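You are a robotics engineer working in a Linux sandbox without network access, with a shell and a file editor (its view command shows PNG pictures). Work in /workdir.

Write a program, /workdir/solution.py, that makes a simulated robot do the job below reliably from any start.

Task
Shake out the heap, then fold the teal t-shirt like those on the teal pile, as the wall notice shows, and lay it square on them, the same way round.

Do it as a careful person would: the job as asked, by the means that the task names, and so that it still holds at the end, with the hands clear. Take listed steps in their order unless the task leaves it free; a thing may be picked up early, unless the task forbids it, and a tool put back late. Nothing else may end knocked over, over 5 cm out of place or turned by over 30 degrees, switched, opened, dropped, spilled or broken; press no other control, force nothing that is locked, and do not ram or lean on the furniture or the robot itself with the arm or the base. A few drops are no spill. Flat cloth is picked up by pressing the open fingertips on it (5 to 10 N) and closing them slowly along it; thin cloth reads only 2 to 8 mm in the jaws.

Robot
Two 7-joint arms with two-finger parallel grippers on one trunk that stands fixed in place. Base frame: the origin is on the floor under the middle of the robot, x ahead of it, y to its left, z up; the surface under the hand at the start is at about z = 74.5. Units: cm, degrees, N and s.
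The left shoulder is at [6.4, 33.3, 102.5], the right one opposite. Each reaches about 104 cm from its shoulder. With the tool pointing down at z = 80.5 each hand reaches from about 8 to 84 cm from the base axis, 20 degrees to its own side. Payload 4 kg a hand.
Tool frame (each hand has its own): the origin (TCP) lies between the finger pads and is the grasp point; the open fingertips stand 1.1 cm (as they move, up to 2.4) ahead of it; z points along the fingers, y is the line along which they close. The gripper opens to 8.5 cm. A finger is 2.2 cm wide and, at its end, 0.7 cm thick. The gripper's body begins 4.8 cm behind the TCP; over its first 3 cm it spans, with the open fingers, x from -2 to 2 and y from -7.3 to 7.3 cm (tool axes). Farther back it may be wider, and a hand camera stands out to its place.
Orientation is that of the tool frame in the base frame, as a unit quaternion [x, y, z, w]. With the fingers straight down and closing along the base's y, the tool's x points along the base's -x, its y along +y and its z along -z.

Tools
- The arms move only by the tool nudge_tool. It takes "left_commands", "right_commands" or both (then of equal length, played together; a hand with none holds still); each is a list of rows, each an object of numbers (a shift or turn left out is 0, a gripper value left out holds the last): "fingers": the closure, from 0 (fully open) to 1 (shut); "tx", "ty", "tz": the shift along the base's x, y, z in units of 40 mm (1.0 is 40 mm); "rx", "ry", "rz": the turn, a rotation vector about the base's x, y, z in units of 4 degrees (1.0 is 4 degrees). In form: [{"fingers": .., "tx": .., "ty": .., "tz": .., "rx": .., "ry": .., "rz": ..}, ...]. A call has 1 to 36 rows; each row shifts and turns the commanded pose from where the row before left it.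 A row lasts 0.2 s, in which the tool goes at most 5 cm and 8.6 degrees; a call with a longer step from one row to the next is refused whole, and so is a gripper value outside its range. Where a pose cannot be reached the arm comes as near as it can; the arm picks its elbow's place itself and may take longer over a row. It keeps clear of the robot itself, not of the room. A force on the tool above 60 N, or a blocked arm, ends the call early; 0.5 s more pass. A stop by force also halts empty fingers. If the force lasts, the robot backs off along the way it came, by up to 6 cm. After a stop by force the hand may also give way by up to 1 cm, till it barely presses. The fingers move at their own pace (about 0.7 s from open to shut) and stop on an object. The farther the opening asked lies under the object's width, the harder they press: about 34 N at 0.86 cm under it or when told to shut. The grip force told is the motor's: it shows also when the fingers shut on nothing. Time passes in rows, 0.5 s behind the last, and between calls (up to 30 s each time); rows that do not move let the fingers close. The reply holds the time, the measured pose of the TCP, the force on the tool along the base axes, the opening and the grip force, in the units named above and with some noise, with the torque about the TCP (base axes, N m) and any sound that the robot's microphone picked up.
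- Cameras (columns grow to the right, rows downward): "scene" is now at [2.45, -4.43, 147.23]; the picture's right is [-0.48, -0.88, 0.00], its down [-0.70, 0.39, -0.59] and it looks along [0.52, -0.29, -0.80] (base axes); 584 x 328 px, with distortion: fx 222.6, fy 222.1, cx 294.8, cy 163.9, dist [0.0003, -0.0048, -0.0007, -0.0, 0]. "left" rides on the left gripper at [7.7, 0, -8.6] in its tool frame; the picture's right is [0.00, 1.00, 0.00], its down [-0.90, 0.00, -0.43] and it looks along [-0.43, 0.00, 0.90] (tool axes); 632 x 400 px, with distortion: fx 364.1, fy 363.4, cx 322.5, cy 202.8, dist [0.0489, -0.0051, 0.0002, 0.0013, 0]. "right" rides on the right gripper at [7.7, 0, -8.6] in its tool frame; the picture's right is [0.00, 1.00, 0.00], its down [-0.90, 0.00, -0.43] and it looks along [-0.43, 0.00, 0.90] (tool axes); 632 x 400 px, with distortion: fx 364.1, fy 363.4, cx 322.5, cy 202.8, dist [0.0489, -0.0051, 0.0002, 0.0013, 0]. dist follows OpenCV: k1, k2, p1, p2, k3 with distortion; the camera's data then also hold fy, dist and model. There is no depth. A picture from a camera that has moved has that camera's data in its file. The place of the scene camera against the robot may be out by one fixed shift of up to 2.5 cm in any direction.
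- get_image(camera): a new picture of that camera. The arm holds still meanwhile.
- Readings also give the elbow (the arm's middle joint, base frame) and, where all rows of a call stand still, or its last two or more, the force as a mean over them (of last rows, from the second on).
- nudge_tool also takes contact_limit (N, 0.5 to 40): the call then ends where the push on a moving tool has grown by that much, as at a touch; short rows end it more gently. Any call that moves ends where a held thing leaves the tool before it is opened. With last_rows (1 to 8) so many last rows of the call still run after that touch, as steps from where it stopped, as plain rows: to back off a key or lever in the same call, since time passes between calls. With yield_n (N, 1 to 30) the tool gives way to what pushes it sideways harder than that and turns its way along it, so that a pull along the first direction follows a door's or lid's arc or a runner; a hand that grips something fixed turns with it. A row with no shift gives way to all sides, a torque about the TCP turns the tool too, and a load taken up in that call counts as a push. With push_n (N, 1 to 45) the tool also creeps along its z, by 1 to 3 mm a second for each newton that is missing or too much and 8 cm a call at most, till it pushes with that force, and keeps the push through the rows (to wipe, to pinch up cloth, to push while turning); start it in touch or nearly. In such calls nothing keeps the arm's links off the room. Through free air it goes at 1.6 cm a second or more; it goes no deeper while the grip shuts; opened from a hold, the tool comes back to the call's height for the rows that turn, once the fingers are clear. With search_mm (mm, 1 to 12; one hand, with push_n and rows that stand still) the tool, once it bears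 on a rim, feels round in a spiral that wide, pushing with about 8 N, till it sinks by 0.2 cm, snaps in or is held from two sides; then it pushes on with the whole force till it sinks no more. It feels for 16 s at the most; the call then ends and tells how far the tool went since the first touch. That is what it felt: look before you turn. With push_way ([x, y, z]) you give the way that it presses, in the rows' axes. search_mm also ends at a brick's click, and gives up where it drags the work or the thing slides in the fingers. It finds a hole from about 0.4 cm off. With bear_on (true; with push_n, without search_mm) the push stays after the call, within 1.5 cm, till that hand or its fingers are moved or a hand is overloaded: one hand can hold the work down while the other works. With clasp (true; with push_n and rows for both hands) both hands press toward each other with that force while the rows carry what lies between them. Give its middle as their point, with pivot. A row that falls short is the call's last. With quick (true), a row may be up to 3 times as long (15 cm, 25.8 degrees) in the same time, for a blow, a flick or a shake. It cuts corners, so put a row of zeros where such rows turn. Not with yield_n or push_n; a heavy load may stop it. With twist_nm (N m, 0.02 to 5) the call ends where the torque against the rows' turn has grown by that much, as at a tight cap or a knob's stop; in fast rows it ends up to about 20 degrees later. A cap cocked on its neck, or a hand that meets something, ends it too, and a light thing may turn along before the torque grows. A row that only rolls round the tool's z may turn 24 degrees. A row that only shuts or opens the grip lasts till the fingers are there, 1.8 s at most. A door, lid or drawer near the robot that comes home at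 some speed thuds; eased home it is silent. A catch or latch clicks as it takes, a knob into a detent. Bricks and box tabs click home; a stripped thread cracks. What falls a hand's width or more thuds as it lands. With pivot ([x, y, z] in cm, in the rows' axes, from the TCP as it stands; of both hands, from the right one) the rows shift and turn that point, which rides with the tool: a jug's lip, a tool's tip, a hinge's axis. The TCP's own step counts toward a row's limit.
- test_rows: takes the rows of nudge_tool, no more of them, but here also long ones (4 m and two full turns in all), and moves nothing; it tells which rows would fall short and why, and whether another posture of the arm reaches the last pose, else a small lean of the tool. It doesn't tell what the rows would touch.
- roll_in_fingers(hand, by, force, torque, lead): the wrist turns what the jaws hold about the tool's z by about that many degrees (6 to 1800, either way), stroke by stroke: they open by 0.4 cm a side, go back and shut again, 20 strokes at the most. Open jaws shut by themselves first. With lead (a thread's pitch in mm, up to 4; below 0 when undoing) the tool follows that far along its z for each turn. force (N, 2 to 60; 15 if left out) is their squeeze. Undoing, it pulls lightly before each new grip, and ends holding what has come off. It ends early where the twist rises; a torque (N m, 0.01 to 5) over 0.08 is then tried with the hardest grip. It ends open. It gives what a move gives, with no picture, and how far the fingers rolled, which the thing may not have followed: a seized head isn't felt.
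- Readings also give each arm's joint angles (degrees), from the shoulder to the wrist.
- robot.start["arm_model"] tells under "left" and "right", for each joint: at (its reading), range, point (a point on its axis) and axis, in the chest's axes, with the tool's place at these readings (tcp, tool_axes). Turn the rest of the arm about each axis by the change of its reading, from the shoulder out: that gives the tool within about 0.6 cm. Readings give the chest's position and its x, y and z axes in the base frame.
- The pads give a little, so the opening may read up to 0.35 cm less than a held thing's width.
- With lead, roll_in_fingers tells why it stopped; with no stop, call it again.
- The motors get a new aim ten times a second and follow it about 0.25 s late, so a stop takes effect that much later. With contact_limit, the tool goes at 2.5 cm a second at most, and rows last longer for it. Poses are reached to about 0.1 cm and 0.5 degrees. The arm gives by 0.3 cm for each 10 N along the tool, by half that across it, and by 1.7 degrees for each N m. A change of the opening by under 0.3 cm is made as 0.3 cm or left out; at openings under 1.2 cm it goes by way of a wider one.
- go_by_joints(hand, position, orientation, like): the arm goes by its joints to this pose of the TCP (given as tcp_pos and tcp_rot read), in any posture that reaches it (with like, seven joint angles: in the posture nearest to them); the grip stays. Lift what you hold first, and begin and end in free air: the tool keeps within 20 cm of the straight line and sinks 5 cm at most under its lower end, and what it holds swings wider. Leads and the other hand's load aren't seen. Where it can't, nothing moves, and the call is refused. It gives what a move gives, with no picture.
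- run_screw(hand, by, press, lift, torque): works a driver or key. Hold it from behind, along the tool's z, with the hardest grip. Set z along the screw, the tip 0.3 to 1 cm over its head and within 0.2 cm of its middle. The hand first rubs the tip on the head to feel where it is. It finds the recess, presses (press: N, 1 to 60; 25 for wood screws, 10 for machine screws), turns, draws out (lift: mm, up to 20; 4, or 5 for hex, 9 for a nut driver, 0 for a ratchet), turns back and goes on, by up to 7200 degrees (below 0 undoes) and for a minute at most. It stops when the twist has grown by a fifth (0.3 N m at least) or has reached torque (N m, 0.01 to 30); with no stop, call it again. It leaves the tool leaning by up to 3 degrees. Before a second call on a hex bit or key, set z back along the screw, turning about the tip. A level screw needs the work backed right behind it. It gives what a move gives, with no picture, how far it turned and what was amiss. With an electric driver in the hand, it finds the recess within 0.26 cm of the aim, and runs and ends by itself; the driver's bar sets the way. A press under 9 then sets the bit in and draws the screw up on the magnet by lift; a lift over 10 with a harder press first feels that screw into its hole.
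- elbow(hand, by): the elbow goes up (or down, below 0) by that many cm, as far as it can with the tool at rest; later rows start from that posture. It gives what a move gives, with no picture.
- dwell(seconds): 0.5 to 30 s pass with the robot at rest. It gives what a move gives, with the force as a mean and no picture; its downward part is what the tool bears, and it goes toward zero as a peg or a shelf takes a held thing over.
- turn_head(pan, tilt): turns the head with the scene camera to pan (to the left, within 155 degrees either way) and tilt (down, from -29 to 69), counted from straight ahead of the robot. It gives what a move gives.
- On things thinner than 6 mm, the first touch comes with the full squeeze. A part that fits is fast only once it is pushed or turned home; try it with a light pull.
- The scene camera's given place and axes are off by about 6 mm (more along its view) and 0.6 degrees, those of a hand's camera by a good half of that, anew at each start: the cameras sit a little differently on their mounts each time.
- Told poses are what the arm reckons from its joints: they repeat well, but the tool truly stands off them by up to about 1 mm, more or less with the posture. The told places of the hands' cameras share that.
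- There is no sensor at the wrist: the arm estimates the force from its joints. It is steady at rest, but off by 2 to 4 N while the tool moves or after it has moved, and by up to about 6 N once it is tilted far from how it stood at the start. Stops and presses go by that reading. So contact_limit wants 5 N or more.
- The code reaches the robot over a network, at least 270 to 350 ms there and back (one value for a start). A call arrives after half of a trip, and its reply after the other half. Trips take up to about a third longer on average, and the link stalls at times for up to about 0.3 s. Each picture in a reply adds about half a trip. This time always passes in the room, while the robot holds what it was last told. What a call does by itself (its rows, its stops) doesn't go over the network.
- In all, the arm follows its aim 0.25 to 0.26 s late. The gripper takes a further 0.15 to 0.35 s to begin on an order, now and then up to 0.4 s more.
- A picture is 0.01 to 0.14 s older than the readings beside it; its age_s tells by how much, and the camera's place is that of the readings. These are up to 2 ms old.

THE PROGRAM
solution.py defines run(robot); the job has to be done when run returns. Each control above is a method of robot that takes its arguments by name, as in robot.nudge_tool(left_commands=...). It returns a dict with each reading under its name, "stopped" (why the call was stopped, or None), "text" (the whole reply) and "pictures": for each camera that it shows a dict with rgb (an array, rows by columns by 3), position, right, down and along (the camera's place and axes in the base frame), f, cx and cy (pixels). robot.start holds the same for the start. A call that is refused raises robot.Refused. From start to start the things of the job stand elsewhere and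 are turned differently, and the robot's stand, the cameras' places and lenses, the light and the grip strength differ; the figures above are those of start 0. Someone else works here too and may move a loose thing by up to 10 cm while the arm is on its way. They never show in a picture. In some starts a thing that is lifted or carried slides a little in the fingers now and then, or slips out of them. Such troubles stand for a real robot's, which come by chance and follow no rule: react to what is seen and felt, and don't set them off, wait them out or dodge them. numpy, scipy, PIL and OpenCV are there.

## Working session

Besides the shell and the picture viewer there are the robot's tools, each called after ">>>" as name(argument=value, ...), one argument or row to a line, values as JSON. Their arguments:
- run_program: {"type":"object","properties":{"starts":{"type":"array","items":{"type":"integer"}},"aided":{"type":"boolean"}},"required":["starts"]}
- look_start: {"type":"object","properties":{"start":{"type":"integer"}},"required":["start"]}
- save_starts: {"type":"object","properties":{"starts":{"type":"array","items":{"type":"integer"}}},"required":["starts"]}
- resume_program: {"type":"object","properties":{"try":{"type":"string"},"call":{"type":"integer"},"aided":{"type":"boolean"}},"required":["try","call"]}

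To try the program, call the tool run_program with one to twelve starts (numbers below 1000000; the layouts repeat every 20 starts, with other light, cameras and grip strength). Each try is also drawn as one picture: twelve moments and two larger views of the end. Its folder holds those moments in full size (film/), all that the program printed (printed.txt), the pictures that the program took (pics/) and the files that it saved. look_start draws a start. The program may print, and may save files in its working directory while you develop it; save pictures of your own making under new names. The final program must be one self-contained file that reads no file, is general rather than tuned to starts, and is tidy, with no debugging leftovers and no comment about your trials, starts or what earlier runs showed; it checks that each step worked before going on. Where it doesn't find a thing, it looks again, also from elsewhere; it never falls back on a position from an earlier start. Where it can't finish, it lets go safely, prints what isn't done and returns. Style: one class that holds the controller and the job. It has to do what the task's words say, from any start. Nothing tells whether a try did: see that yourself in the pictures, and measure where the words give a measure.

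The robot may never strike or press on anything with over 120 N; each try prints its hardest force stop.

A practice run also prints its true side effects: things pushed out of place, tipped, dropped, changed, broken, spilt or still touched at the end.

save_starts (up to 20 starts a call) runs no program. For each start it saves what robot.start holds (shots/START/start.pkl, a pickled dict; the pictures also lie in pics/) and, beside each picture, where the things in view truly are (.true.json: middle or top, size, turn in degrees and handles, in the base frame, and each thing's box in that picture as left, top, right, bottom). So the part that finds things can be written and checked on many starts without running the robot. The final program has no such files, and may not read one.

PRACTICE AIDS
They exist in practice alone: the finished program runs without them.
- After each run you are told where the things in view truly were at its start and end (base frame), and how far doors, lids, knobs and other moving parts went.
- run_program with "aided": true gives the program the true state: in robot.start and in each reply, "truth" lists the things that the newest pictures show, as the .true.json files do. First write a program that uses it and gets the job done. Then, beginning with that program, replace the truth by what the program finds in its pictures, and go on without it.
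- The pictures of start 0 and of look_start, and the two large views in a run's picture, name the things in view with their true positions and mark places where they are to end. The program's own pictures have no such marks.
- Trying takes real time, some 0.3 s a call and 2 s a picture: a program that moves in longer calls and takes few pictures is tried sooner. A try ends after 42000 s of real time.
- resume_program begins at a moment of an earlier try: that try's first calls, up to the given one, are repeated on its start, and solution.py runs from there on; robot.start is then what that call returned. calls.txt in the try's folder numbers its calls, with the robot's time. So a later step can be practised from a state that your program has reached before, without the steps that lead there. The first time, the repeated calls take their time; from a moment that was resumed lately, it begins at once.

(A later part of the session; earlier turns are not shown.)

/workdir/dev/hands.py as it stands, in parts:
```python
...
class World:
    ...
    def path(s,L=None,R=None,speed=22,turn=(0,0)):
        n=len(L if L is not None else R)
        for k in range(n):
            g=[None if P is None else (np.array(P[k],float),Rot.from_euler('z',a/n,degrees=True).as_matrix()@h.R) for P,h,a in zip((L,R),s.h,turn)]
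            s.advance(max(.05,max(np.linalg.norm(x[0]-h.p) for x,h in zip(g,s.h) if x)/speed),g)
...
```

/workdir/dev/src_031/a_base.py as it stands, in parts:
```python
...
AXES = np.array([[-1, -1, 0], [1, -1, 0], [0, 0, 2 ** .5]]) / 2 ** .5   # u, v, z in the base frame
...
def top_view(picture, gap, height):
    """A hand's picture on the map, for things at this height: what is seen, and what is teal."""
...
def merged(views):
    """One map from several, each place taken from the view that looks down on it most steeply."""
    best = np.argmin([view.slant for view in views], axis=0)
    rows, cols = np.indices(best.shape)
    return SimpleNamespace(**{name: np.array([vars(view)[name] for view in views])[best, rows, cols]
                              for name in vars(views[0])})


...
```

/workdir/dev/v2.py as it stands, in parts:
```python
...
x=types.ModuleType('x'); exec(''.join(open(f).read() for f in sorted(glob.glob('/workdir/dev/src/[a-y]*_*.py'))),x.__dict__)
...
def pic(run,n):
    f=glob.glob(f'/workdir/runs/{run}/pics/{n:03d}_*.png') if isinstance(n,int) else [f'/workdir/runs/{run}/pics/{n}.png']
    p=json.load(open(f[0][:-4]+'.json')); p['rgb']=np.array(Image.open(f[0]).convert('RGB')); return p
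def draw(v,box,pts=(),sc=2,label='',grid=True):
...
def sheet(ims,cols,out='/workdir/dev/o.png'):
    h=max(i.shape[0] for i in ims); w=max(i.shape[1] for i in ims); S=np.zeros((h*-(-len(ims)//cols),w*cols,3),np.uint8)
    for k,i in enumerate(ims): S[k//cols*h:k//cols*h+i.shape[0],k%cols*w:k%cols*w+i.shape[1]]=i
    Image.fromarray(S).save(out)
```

View /workdir/runs/031_start70/film.png

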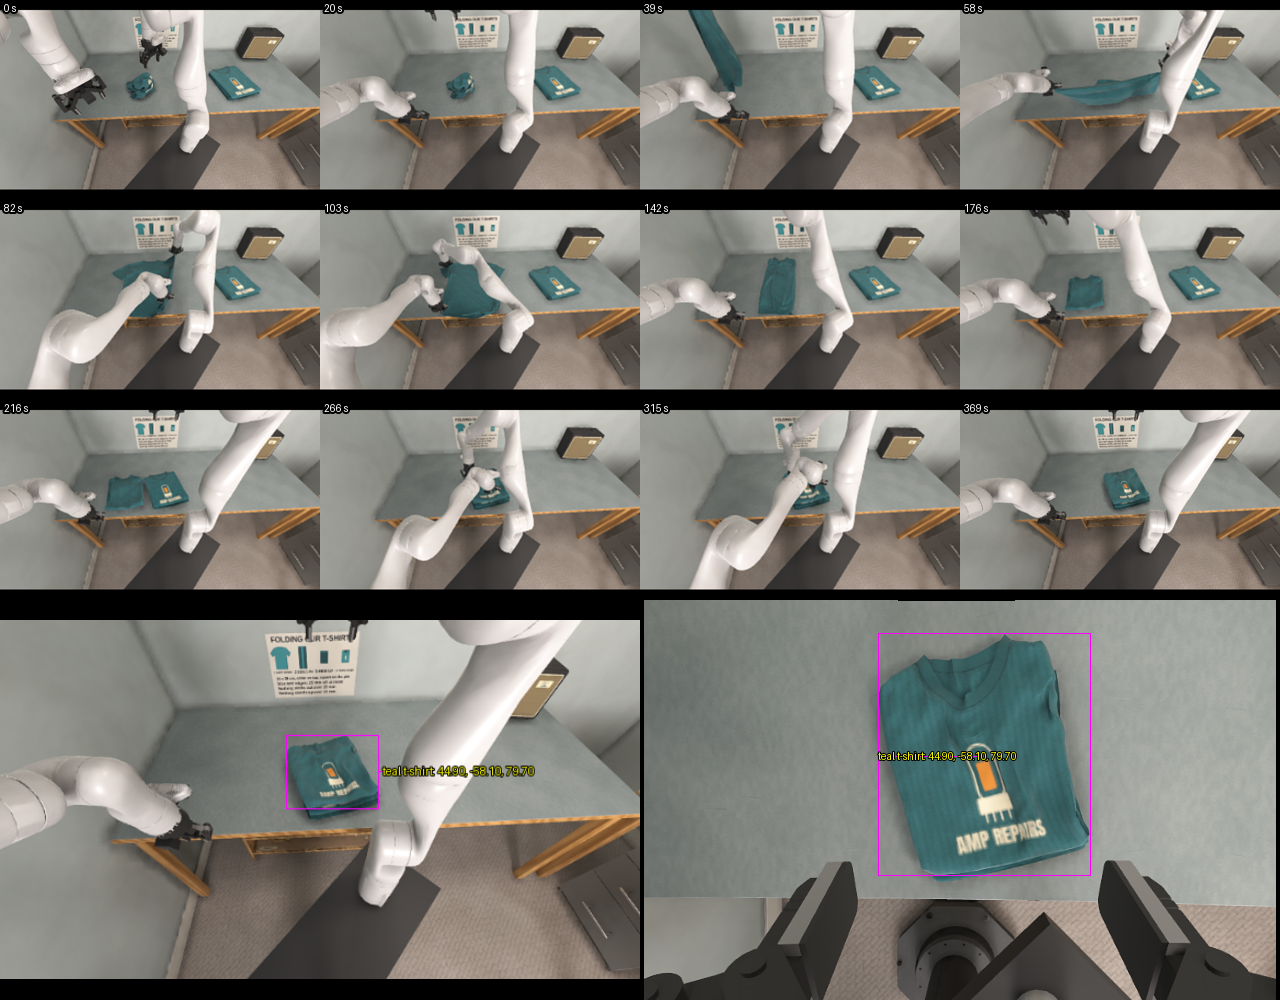

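```bash
cd /workdir; cat runs/031_start70/pics/110_right.json; echo; ls runs/031_start70/film runs/031_start70/pics/*.png | tr '\n' ' ' | sed 's#runs/031_start70/pics/##g'; echo; for k in $(seq 64 75); do echo "$k: $(grep -E 'joints|elbow' runs/031_start$k/calls.txt | awk '{printf "%s@%s%s ", $1, $2, substr($4,1,1)}')"; done; grep -h "joints \|elbow" runs/030_start*/log.txt | cut -c1-150 | head -30; cat dev/mock.py | head -70
```

```text
{"position": [43.56, -55.62, 138.23], "right": [-0.7062, -0.7071, -0.0344], "down": [-0.7076, 0.7034, 0.0667], "along": [-0.0229, 0.0714, -0.9972], "f": 364.1, "cx": 322.5, "cy": 202.8, "fy": 363.4, "dist": [0.0489, -0.0051, 0.0002, 0.0013, 0], "model": "radial", "age_s": 0.033}
000_left.png 000_right.png 000_scene.png 003_right.png 008_right.png 012_right.png 022_left.png 030_right.png 040_right.png 042_right.png 045_right.png 054_right.png 056_right.png 058_right.png 064_right.png 066_right.png 068_right.png 073_left.png 076_right.png 080_right.png 082_right.png 090_right.png 096_right.png 098_right.png 104_right.png 110_right.png 161_right.png 164_right.png 166_right.png 168_right.png  runs/031_start70/film: 00_0s.png 01_20s.png 02_39s.png 03_58s.png 04_82s.png 05_103s.png 06_142s.png 07_176s.png 08_216s.png 09_266s.png 10_315s.png 11_369s.png 
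64: 3@9.7g 6@16.4g 39@122.9g 55@166.1g 61@184.3g 80@241.7g 104@315.1g 112@339.3g 164@502.5g 175@537.6g 
65: 3@8.7g 4@11.2g 7@18.0g 31@94.7g 61@188.8g 86@260.6g 104@317.4g 113@335.4g 122@352.2g 130@377.8g 138@403.1g 151@444.0g 154@452.0g 172@512.4g 175@520.4g 204@604.2g 212@627.6g 240@710.0g 
66: 3@8.4g 4@11.1g 7@17.7g 8@20.6g 42@125.9g 62@182.9g 81@241.3g 102@306.2g 
67: 3@9.6g 29@94.1g 32@102.1g 45@141.1g 48@148.1g 67@213.3g 70@221.7g 84@270.1g 89@281.2g 90@283.3g 93@291.7g 117@367.8g 147@462.8g 180@560.8g 183@567.7g 196@607.9g 199@616.4g 213@664.9g 
68: 3@8.9g 4@11.2g 7@18.2g 8@21.1g 42@129.5g 63@192.5g 82@253.2g 105@313.3g 116@339.3g 
69: 3@8.7g 4@11.5g 7@18.4g 31@92.6g 42@128.2g 62@186.4g 97@284.9g 147@439.7g 150@448.2g 179@534.1g 200@601.8g 211@636.1g 241@729.0g 259@788.3g 280@855.7g 
70: 3@9.4g 4@12.0g 7@20.0g 21@67.0g 61@185.1g 79@242.9g 129@360.9g 
71: 3@9.9g 6@16.2g 40@126.7g 60@184.9g 79@245.7g 93@290.2g 101@315.7g 114@353.4g 131@398.6g 134@406.1g 148@454.7g 154@475.4g 157@484.4g 180@558.1g 185@569.7g 197@613.9g 202@628.0g 205@637.0g 234@719.5g 254@783.0g 275@842.9g 294@903.1g 315@970.3g 
72: 3@8.6g 4@11.2g 7@19.5g 20@58.1g 23@66.0g 37@113.3g 43@132.9g 48@141.7g 60@186.9g 66@205.8g 67@208.8g 70@216.7g 89@278.9g 90@281.0g 93@288.7g 107@336.1g 113@354.3g 114@356.8g 117@364.4g 135@420.2g 136@422.9g 139@429.4g 154@479.1g 165@512.7g 187@581.4g 202@624.7g 208@641.5g 235@719.9g 245@749.3g 269@822.2g 281@849.6g 
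73: 3@8.8g 4@10.8g 7@19.0g 31@97.2g 34@103.5g 39@114.5g 42@121.2g 52@143.3g 55@149.8g 65@170.9g 71@184.9g 74@192.6g 79@203.7g 82@210.4g 92@231.9g 98@245.6g 101@253.1g 106@264.4g 109@269.9g 119@291.9g 122@298.3g 132@319.5g 135@325.9g 145@346.5g 148@351.2g 158@371.8g 164@385.5g 167@393.1g 172@404.4g 175@409.7g 
74: 3@8.9g 4@12.1g 7@20.3g 31@94.2g 61@188.8g 79@247.1g 
75: 3@8.7g 6@15.3g 30@86.2g 41@122.6g 61@181.7g 102@292.5g 105@297.7g 131@375.1g 156@448.7g 162@466.1g 180@522.7g 209@613.2g 
#4[10.1] joints left like[39. 30. -8. 91.  8. 47. 24.] q[46. 30.  5. 90. -6. 45. 11.] None
#5[13.2] joints right like[-99.  28. -18.  30.  18. 101.  50.] q[-99.  30. -21.  29.   6.  99.  40.] None
#8[20.0] joints left like[39. 31. -8. 90.  8. 45. 11.] q[39. 31. -7. 90.  3. 45.  4.] None
#9[22.9] joints right like[-11.  17. -18.  47.  18. 102. -50.] q[-14.  18. -22.  48.  23.  99. -45.] None
#33[96.4] joints left like[39. 31. -8. 90.  8. 46. 15.] q[40. 31. -6. 89.  3. 45.  4.] None
#63[191.3] joints right like[-36.  34. -18.  25.  18.  88. -22.] q[-36.  35. -18.  26.  19.  84. -16.] None
#84[249.3] joints right like[-90.  26. -18.  33.  18. 101.  43.] q[-90.  27. -17.  32.   6.  99.  33.] None
#107[317.9] joints right like[  8.  29. -18.  29.  18. 110. -58.] q[ 10.  29. -10.  30.  26. 106. -52.] None
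#117[343.5] joints right like[-45.  -0. -18.  67.  18.  96. -35.] q[-51.  -0. -23.  68.   5.  91. -17.] None
#150[409.0] joints right like[-78.   5. -18.  61.  18.  92.   5.] q[-91.   7. -35.  61.   4.  91.  12.] None
#4[10.8] joints left like[39. 30. -8. 90.  8. 49. 28.] q[46. 31.  3. 90. -4. 45.  9.] None
#5[13.1] joints right like[-99.  29. -18.  29.  18. 100.  46.] q[-99.  30. -21.  28.   6. 100.  40.] None
#8[20.0] joints right like[-11.  17. -18.  47.  18. 102. -51.] q[-14.  18. -23.  48.  24.  99. -45.] None
#31[94.9] joints left like[39. 30. -8. 91.  8. 44. 16.] q[45. 30.  2. 90. -3. 44.  9.] None
#62[189.6] joints right like[-95.  19. -18.  43.  18.  97.  44.] q[-96.  21. -19.  42.   4.  96.  36.] None
#83[251.2] joints right like[-39.   1. -18.  66.  18.  98. -41.] q[-56.   2. -35.  66.   8.  92. -22.] None
#106[300.2] joints right like[-40.  -0. -18.  68.  18.  90. -21.] q[-70.   1. -48.  68.   7.  90. -21.] None
#117[328.1] joints right like[-78.   2. -18.  65.  18.  94.  -5.] q[-90.   2. -31.  66.  -0.  90.  14.] None
#4[9.7] joints left like[39. 30. -8. 90.  8. 46. 16.] q[45. 30.  2. 90. -3. 45.  9.] None
#5[12.6] joints right like[-99.  28. -18.  30.  18. 101.  49.] q[-99.  30. -19.  28.   5. 100.  41.] None
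#8[19.4] joints right like[-11.  17. -18.  47.  18. 103. -51.] q[-14.  18. -23.  47.  24. 100. -45.] None
#31[94.5] joints left like[39. 30. -8. 91.  8. 45. 13.] q[40. 31. -6. 90.  2. 45.  5.] None
#61[194.7] joints right like[-36.  34. -18.  26.  18.  88. -22.] q[-36.  35. -20.  26.  20.  84. -17.] None
#81[258.0] joints right like[-102.   22.  -18.   39.   18.  102.   56.] q[-102.   24.  -19.   38.    2.   98.   42.] None
#101[318.5] joints right like[-43.  -0. -18.  67.  18.  97. -39.] q[-50.   0. -24.  68.   5.  91. -18.] None
#145[422.4] joints right like[-10.  17. -18.  46.  18. 104. -52.] q[-14.  19. -24.  46.  24. 101. -46.] None
#4[11.6] joints right like[-99.  28. -18.  30.  18. 100.  47.] q[-99.  30. -21.  28.   6. 100.  40.] None
#7[19.2] joints right like[-11.  17. -18.  46.  18. 103. -50.] q[-15.  19. -25.  47.  25. 100. -45.] None
#30[94.2] joints left like[39. 30. -8. 91.  8. 45. 17.] q[44. 30.  2. 90. -4. 44. 10.] None
#59[183.4] joints right like[-107.   29.  -18.   29.   18.  105.   58.] q[-108.   30.  -25.   28.    7.  102.   46.] None
import sys,os,importlib.util,pickle
sys.path.insert(0,'/workdir/dev')
from kin import *
class Mock:
    class Refused(Exception): pass
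    def __init__(s,n):
        s.start=pickle.load(open(f'/workdir/shots/{n%20}/start.pkl','rb')); s.arm={h:Arm(s.start,h) for h in('left','right')}
        s.q={h:s.arm[h].q0.copy() for h in s.arm}; s.t=0; s.gap={h:8.5 for h in s.arm}; s.note=''
    def rep(s):
        r={'t':s.t,'stopped':None,'text':s.note,'pictures':{}}; s.note=''; s.t+=.4
        for h,a in s.arm.items():
            p,R,P,_=a.fk(s.q[h]); r.update({h+'_tcp_pos':p,h+'_tcp_rot':Rot.from_matrix(R).as_quat(),h+'_ft_force':np.zeros(3),h+'_finger_gap':s.gap[h],h+'_joint angles':s.q[h],h+'_elbow':P[3]})
        return r
    def nudge_tool(s,left_commands=None,right_commands=None,quick=False,**kw):
        C={h:r for h,r in (('left',left_commands),('right',right_commands)) if r}; n=len(next(iter(C.values()))); assert n<=36; cur={h:s.arm[h].fk(s.q[h])[:2] for h in C}; s.clear=(99,); s.j6=[999,-999]; s.dq=0
        for i in range(n):
            for h in C:
                r=C[h][i]; p,R=cur[h]
                d=4*np.array([r.get(k,0) for k in('tx','ty','tz')]); w=4*np.array([r.get(k,0) for k in('rx','ry','rz')]); k=3 if quick else 1
                if np.linalg.norm(d)>5*k or np.linalg.norm(w)>8.6*k: raise s.Refused(f'long row {h} {i} {d} {w}')
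                p=p+d; R=Rot.from_rotvec(np.radians(w)).as_matrix()@R; cur[h]=p,R; q0=s.q[h]
                s.q[h],e,er,_=s.arm[h].ik(p,R,s.q[h],n=12,up=.02); s.dq=max(s.dq,np.abs(s.q[h]-q0).max()); s.j6=[min(s.j6[0],s.q[h][5]),max(s.j6[1],s.q[h][5])]
                if e>.5 or er>2: s.note+=f'{h} out of reach row {i} {e:.1f} {er:.1f}\n'
                if 'fingers' in r: s.gap[h]=max(.4,8.5*(1-r['fingers']))
            if os.environ.get('ROWS') and os.environ['ROWS'] in [f.name for f in __import__('traceback').extract_stack()]: print('     ',i,*[(toT(cur[h][0]).round(),s.q[h].round().astype(int)) for h in C],clearance(s.arm,s.q['left'],s.q['right'])[0])
            s.clear=min(s.clear,(*map(float,clearance(s.arm,s.q['left'],s.q['right'])),i))
            if s.note: break
        s.t+=.2*n+.5; return s.rep()
    def go_by_joints(s,hand,position,orientation,like=None):
        s.q[hand],e,er,_=s.arm[hand].ik(np.array(position),Rot.from_quat(orientation).as_matrix(),like,up=0); assert e<.3; s.t+=3; return s.rep()
    def turn_head(s,pan,tilt): s.t+=1.5; return s.rep()
    def dwell(s,seconds): s.t+=seconds; return s.rep()
    def get_image(s,camera): s.t+=.5; return {'pictures':{camera:s.start['pictures']['scene']}}
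if __name__=='__main__':
    os.environ['START']=sys.argv[1]
    sp=importlib.util.spec_from_file_location('sol','/workdir/solution.py'); m=importlib.util.module_from_spec(sp); sp.loader.exec_module(m); m.run(Mock(int(sys.argv[1])))
    if os.path.exists('/workdir/dev/batch.t0'): os.remove('/workdir/dev/batch.t0')
```

```bash
cd /workdir/dev; cat > u1.py <<'EOF'
"""u1.py K[:t0[:t1]]...: top views of a run without a log; pictures a few seconds apart are merged"""
from v2 import *
RUN=os.environ.get('RUN','031')
def shots(k):
    r=f'{RUN}_start{k}'; fs=sorted(f for f in glob.glob(f'/workdir/runs/{r}/pics/*.png') if not os.path.basename(f).startswith('000'))
    C=[l.split() for l in open(f'/workdir/runs/{r}/calls.txt') if l[0].isdigit()]; C=[(int(c[0]),float(c[1])) for c in C if c[3]=='get_image']
    out=[]
    for (n,t),f in zip(C,fs):
        p=os.path.basename(f)[:-4]
        if out and n-out[-1].n<=2 and t-out[-1].t<5 and 'right' in p and 'right' in out[-1].pics[-1]: out[-1].pics.append(p); out[-1].n=n; out[-1].t=t
        else: out.append(types.SimpleNamespace(run=r,pics=[p],n=n,t=t))
    return out
def view(g,h=.4): return x.merged([x.top_view(pic(g.run,n),8.5,h) for n in g.pics])
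if __name__=='__main__':
    ims=[]
    for a in sys.argv[1:]:
        k,t0,t1=(a.split(':')+['0','9999'][len(a.split(':'))-1:])
        for g in shots(k):
            if float(t0)<=g.t<=float(t1):
                if x.AXES[0]@(np.array(pic(g.run,g.pics[0])['position'])-x.ORIGIN)>40 and not os.environ.get('ALL'): continue
                ims.append(draw(view(g),eval(os.environ.get('BOX','(-52,44,40,121)')),[],sc=float(os.environ.get('SC',.9)),label=f'{k} #{g.n} {g.t:.0f}s'))
    sheet(ims,int(os.environ.get('C',6))); print(len(ims))
EOF
python3 u1.py 67:0:100 73:0:104 72:0:220; cp o.png o1.png; for k in 67 73; do sed -n 14,34p ../runs/031_start$k/calls.txt | awk '{printf "%s@%s%s ", $1,$2,substr($4,1,2)}'; echo; done
```

```text
21
14@43.5nu 15@46.9nu 16@53.3nu 17@58.7nu 18@59.0ge 19@63.0nu 20@65.6nu 21@68.1nu 22@71.3nu 23@74.0nu 24@79.6nu 25@85.1nu 26@89.9nu 27@91.9nu 28@92.3ge 29@94.1go 30@99.0nu 31@99.3ge 32@102.1go 33@104.1nu 34@104.5ge 
14@44.0nu 15@44.3ge 16@47.8nu 17@51.1nu 18@56.8nu 19@62.8nu 20@63.1ge 21@67.0nu 22@69.5nu 23@72.0nu 24@75.8nu 25@79.2nu 26@84.1nu 27@88.7nu 28@92.9nu 29@94.4nu 30@94.7ge 31@97.2go 32@100.9nu 33@101.2ge 34@103.5go 
```

View /workdir/dev/o1.png

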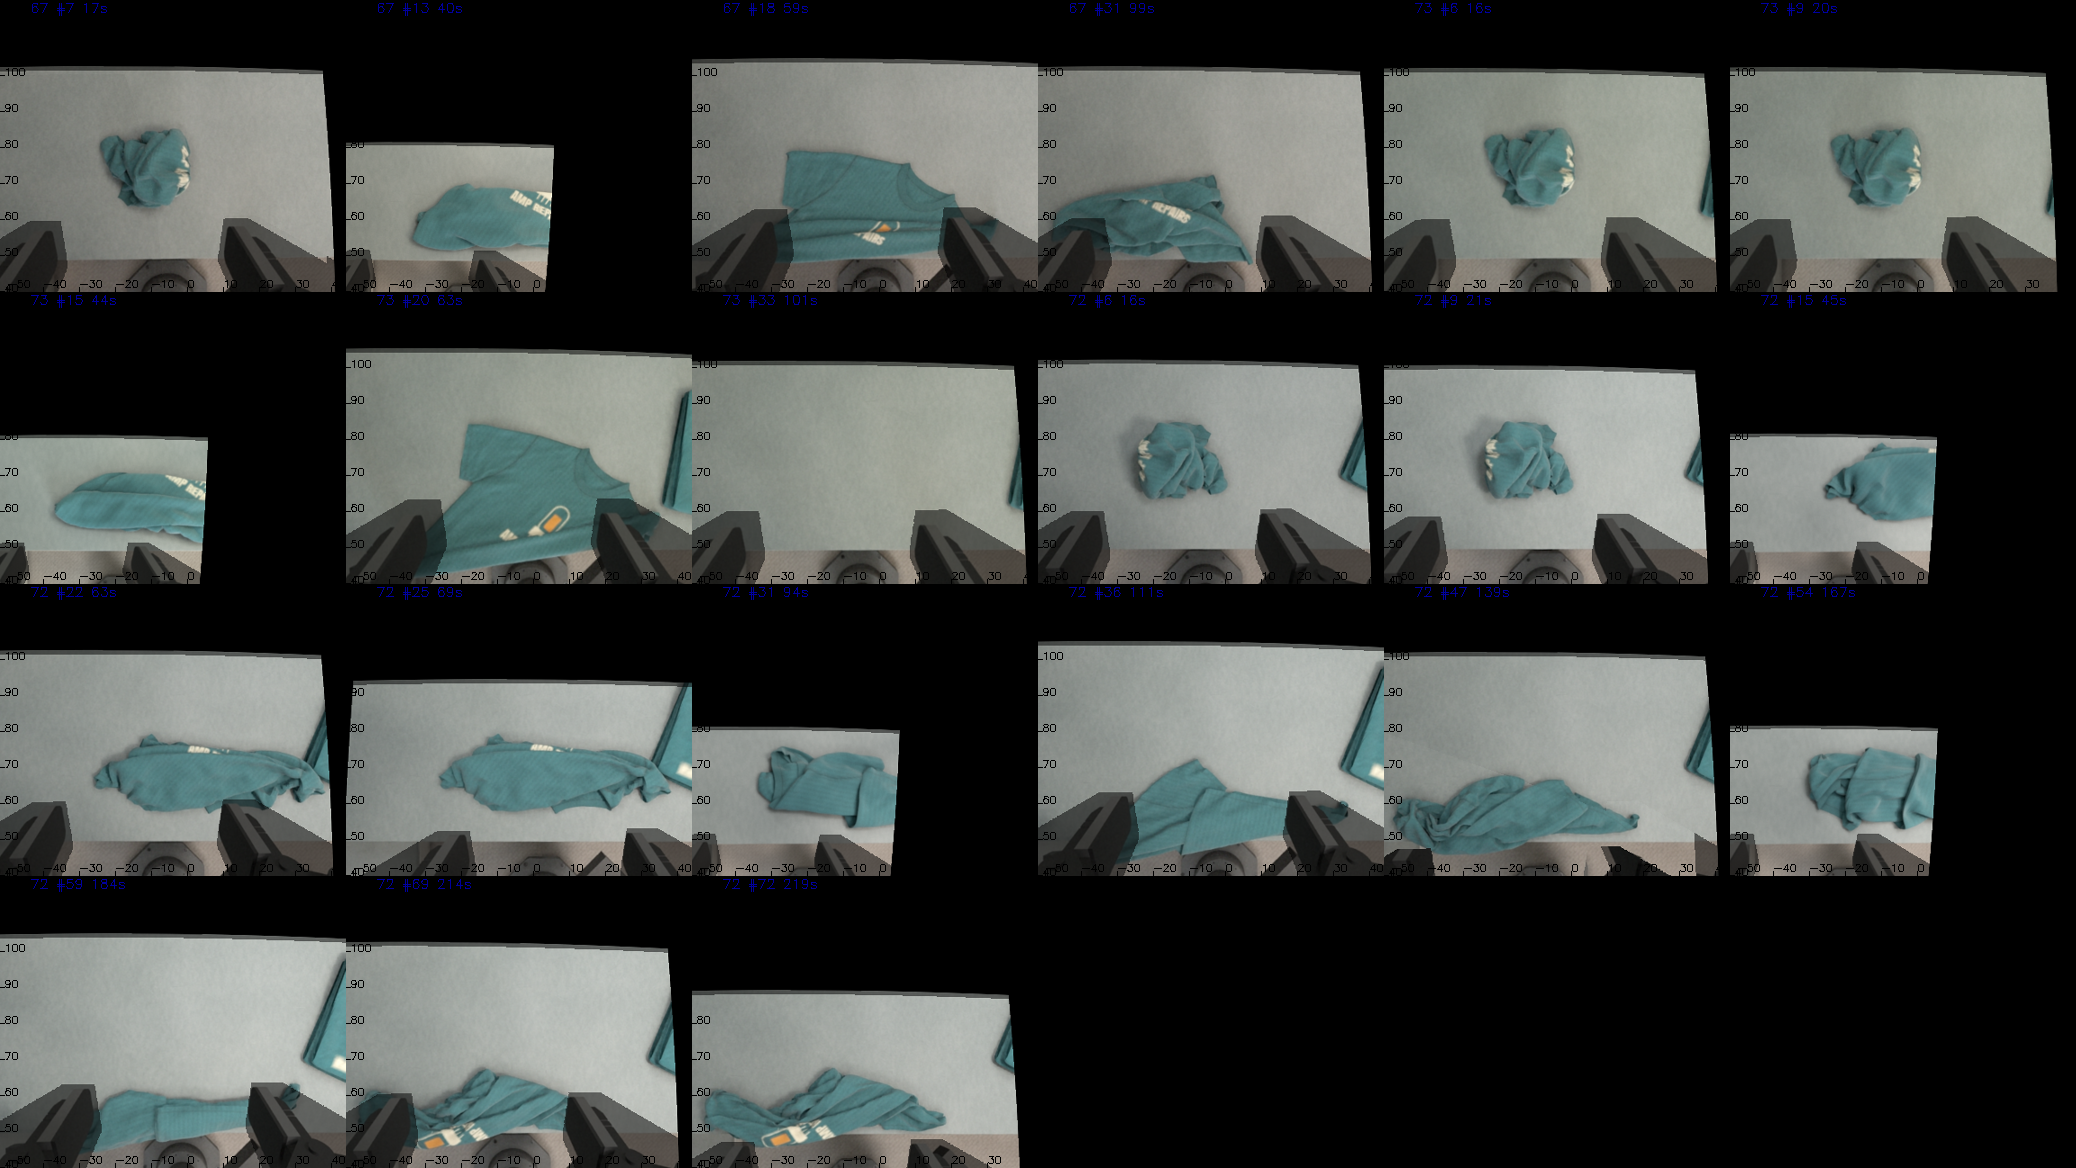

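View /workdir/runs/031_start73/film.png

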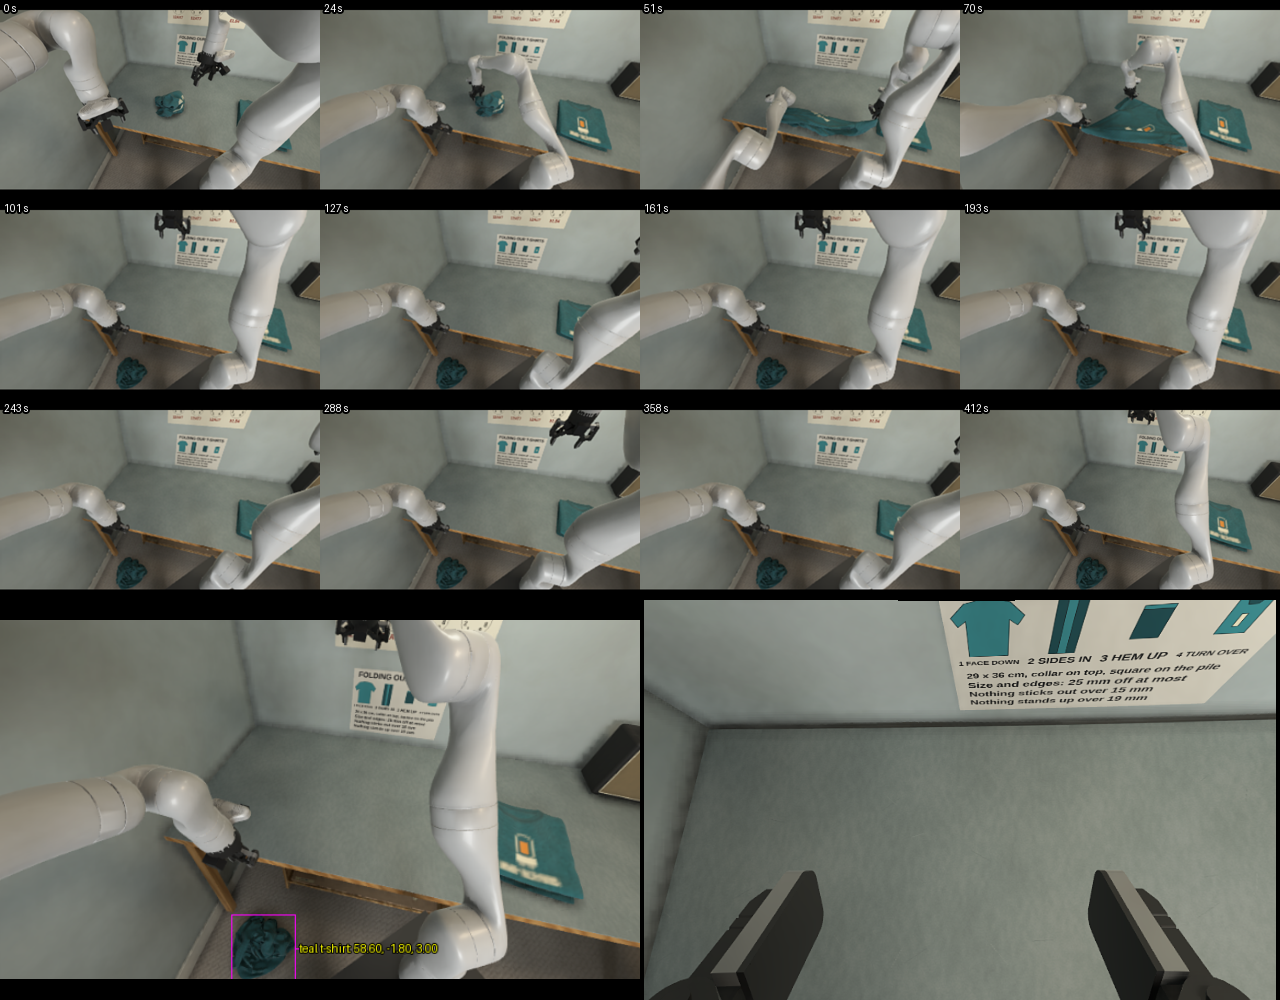

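```bash
cd /workdir/dev; grep -l "left the tool" ../runs/02[5-9]*/log.txt ../runs/030*/log.txt | tr '\n' ' '; echo; grep -h -B1 "left the tool" ../runs/02[5-9]*/log.txt ../runs/030*/log.txt | grep '^#' | cut -c1-150 | head -20; BOX="(-48,46,32,100)" SC=1.05 python3 u1.py 69:135:240 75:135:240 65:135:300
```

```text
../runs/026_start0/log.txt ../runs/026_start1/log.txt ../runs/026_start2/log.txt ../runs/027_start10/log.txt ../runs/027_start11/log.txt ../runs/027_start13/log.txt ../runs/027_start14/log.txt ../runs/027_start4/log.txt ../runs/027_start6/log.txt ../runs/027_start7/log.txt ../runs/027_start8/log.txt ../runs/027_start9/log.txt ../runs/028_start18/log.txt ../runs/028_start19/log.txt ../runs/028_start23/log.txt ../runs/028_start26/log.txt ../runs/028_start32/log.txt ../runs/028_start33/log.txt ../runs/030_start56/log.txt 
#24[70.9|1927] pinch<lay_by_a_side(6) R[-3.1 82.4  1.4] F[-1  0  0] g0.79 q-20,50,-2,80,15,45,-70
#24[70.3|1809] pinch<lay_by_a_side(6) R[-12.6  78.8   1.2] F[0 2 1] g1.77 q-11,52,-5,77,18,48,-75
#24[66.9|1721] pinch<lay_by_a_side(6) R[-13.1  77.5   1.4] F[-1 -1  0] g0.32 q-8,52,-1,78,14,48,-77
#32[92.7|2303] pinch<lay_face_down(6) L[-16.7  52.2   1.5] F[-1  0 -3] g0.29 q47,65,-17,49,18,58,-2 R[-10.1  89.8   1.4] F[0 0 1] g0.29 q-29,63,-30,58
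#23[70.9|2706] pinch<lay_by_a_side(6) R[-7.2 80.9  1.3] F[ 1 -1  1] g1.65 q-15,51,-2,80,14,46,-72
#46[141.3|5415] pinch<hang_and_shake(6) R[-22.6  52.7   1.5] F[ 0 -1  0] g0.25 q-12,52,-44,96,44,51,38
#86[274.2|10364] pinch<lay_by_a_side(6) R[-9.2 81.9  1.4] F[1 0 0] g0.00 q-20,51,-10,79,19,43,-46
#87[262.5|8469] pinch<clear_pile(6) R[ 1.3 86.2  5.1] F[2 2 2] g0.25 q-36,55,-18,64,16,63,-19
#21[64.2|2716] pinch<lay_by_a_side(6) R[-7.3 80.7  1.5] F[1 0 1] g0.23 q-20,51,-12,80,25,47,-78
#38[112.3|3594] pinch<hang_and_shake(6) R[-20.   56.5   1.4] F[0 0 1] g1.88 q-14,49,-38,97,39,47,39
#50[153.8|5927] pinch<lay_by_a_side(6) R[-6.1 83.3  1.4] F[0 0 1] g0.26 q-20,50,-4,81,12,41,-39
#66[198.5|6809] pinch<hang_and_shake(6) R[13.1 53.5  1.4] F[-1  1  1] g0.26 q-41,29,-11,137,17,18,-28
#85[250.8|8095] pinch<clear_pile(6) R[ 1.8 86.9  5.3] F[2 1 0] g0.00 q-36,55,-16,63,14,64,-15
#89[257.6|8333] pinch<clear_pile(6) R[ 1.9 86.8  4.9] F[ 0  1 -1] g0.36 q-36,55,-15,64,14,63,-15
#35[105.4|3279] pinch<hang_and_shake(6) R[-28.   90.2   1.8] F[ 1 -1  0] g2.37 q-28,82,-55,24,28,70,66
#23[69.5|2639] pinch<lay_by_a_side(6) R[-11.5  82.7   1.4] F[1 0 1] g0.29 q-14,55,-6,70,17,51,-72
#49[142.5|4726] pinch<hang_and_shake(6) R[10.5 53.4  2.1] F[ 0  0 -1] g2.13 q-38,28,-14,136,21,19,9
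#52[148.0|4969] pinch<hang_and_shake(6) R[10.4 53.4  1.1] F[-1  0  0] g2.24 q-38,30,-14,136,21,18,10
#92[274.1|10376] pinch<lay_by_a_side(6) R[-16.4  77.4   1.4] F[0 0 0] g0.21 q-10,53,-8,76,20,48,-72
#53[162.9|5258] pinch<hang_and_shake(6) R[ 0.1 52.9  1.4] F[ 0 -1 -2] g1.92 q-22,32,-18,130,28,22,-20Traceback (most recent call last):
  File "/workdir/dev/u1.py", line 21, in <module>
    ims.append(draw(view(g),eval(os.environ.get('BOX','(-52,44,40,121)')),[],sc=float(os.environ.get('SC',.9)),label=f'{k} #{g.n} {g.t:.0f}s'))
               ~~~~^^^^^^^^^^^^^^^^^^^^^^^^^^^^^^^^^^^^^^^^^^^^^^^^^^^^^^^^^^^^^^^^^^^^^^^^^^^^^^^^^^^^^^^^^^^^^^^^^^^^^^^^^^^^^^^^^^^^^^^^^^^
  File "/workdir/dev/v2.py", line 13, in draw
    (a,b),(d,e)=c((box[0],box[2])).astype(int),c((box[1],box[3])).astype(int); im=cv2.resize(im[b:e,a:d],None,fx=sc,fy=sc,interpolation=cv2.INTER_CUBIC)[::-1].copy()
                                                                                  ~~~~~~~~~~^^^^^^^^^^^^^^^^^^^^^^^^^^^^^^^^^^^^^^^^^^^^^^^^^^^^^^^^^^^^
cv2.error: OpenCV(4.12.0) /io/opencv/modules/imgproc/src/resize.cpp:4208: error: (-215:Assertion failed) !ssize.empty() in function 'resize'
```

View /workdir/dev/o.png

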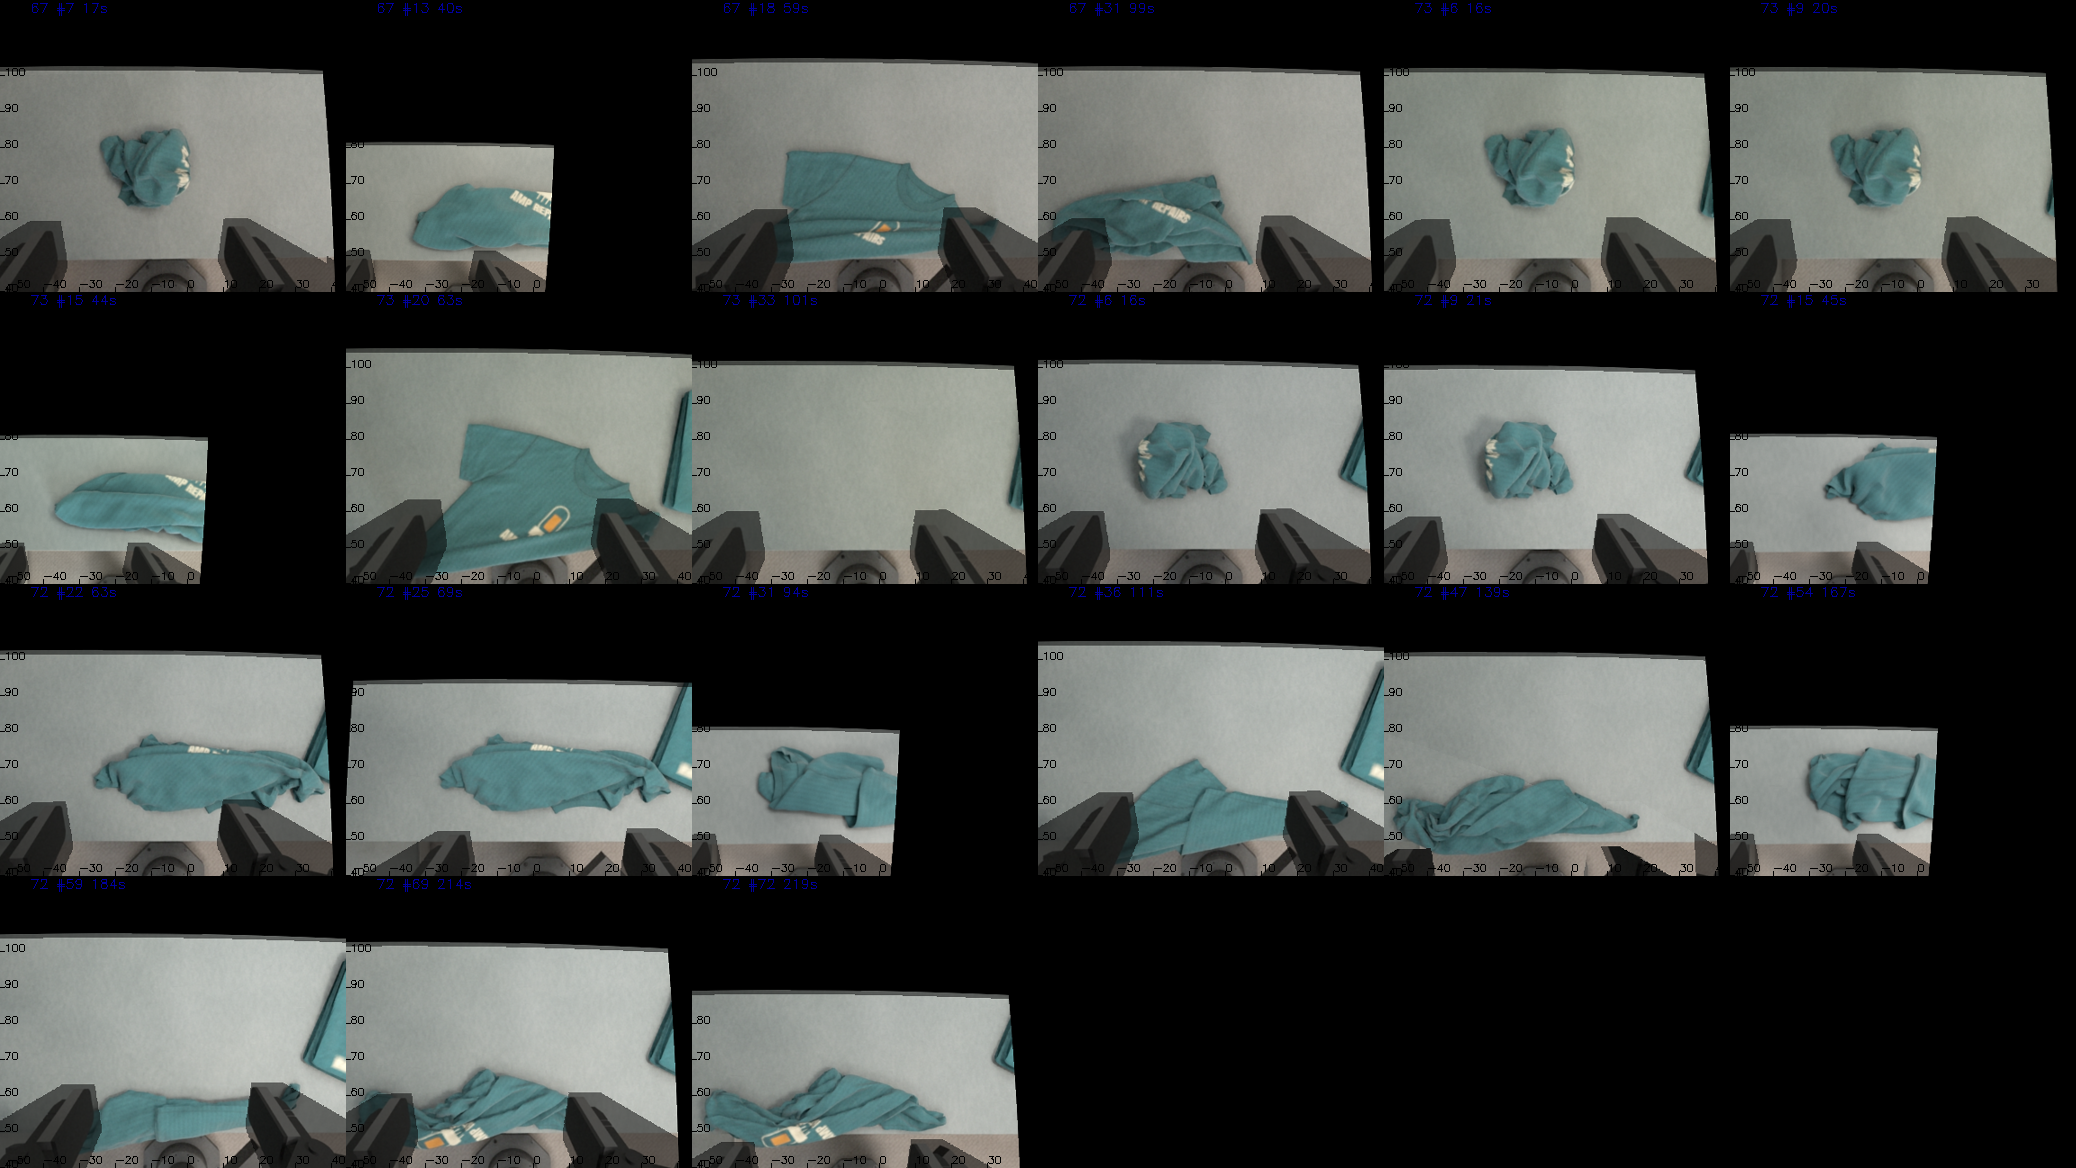

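```bash
cd /workdir/dev; grep -H -B1 "left the tool" ../runs/02[5-9]*/log.txt ../runs/030*/log.txt | grep '#' | grep -v "pinch<" | cut -c9-200 | head -20; grep -l "slipped" ../runs/0*/log.txt; for k in 52 53 55 58 59; do grep -B3 "== lay_to_the_right" ../runs/030_start$k/log.txt | head -3 | grep pinch | cut -c1-90; done; BOX="(-48,32,44,100)" SC=1.05 python3 u1.py 69:135:240 75:135:240 65:135:300
```

```text
030_start56/log.txt-#147[459.1|10716] look<view_pile(13) R[-10.1  73.9  11.1] F[-1  0  0] g8.53 q6,50,12,66,13,77,-122
#24[69.2|2864] pinch<lay_by_a_side(14) R[-3.  83.9 -0.1] F[-1  1  7] g5.57 q-22,52,-5,80,1
#25[71.6|3008] pinch<lay_by_a_side(8) R[-2.8 83.7  1.3] F[-3  2 -1] g0.53
#22[66.3|2702] pinch<lay_by_a_side(14) R[-11.2  82.1  -0.1] F[ 1 -1  7] g5.57 q-16,55,-7,7
#23[68.9|2852] pinch<lay_by_a_side(8) R[-10.7  82.    1.4] F[2 1 0] g0.38
#21[66.7|2858] pinch<lay_by_a_side(14) R[-5.2 84.3 -0. ] F[2 0 9] g5.60 q-19,54,-2,77,14,4
#22[69.3|2995] pinch<lay_by_a_side(8) R[-4.9 84.2  1.3] F[ 2  1 -1] g0.61
#23[69.8|2835] pinch<lay_by_a_side(14) R[-4.2 85.3 -0.1] F[ 0 -2  7] g5.60 q-21,55,-5,74,1
#24[72.7|2997] pinch<lay_by_a_side(8) R[-4.  85.1  1.4] F[-1  1  1] g0.48
#23[65.3|3180] pinch<lay_by_a_side(14) R[-11.5  87.4  -0.1] F[1 3 6] g5.56 q-16,61,-7,59,1
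#24[68.7|3360] pinch<lay_by_a_side(8) R[-11.2  87.4   1.6] F[-1  2  0] g0.32
23
```

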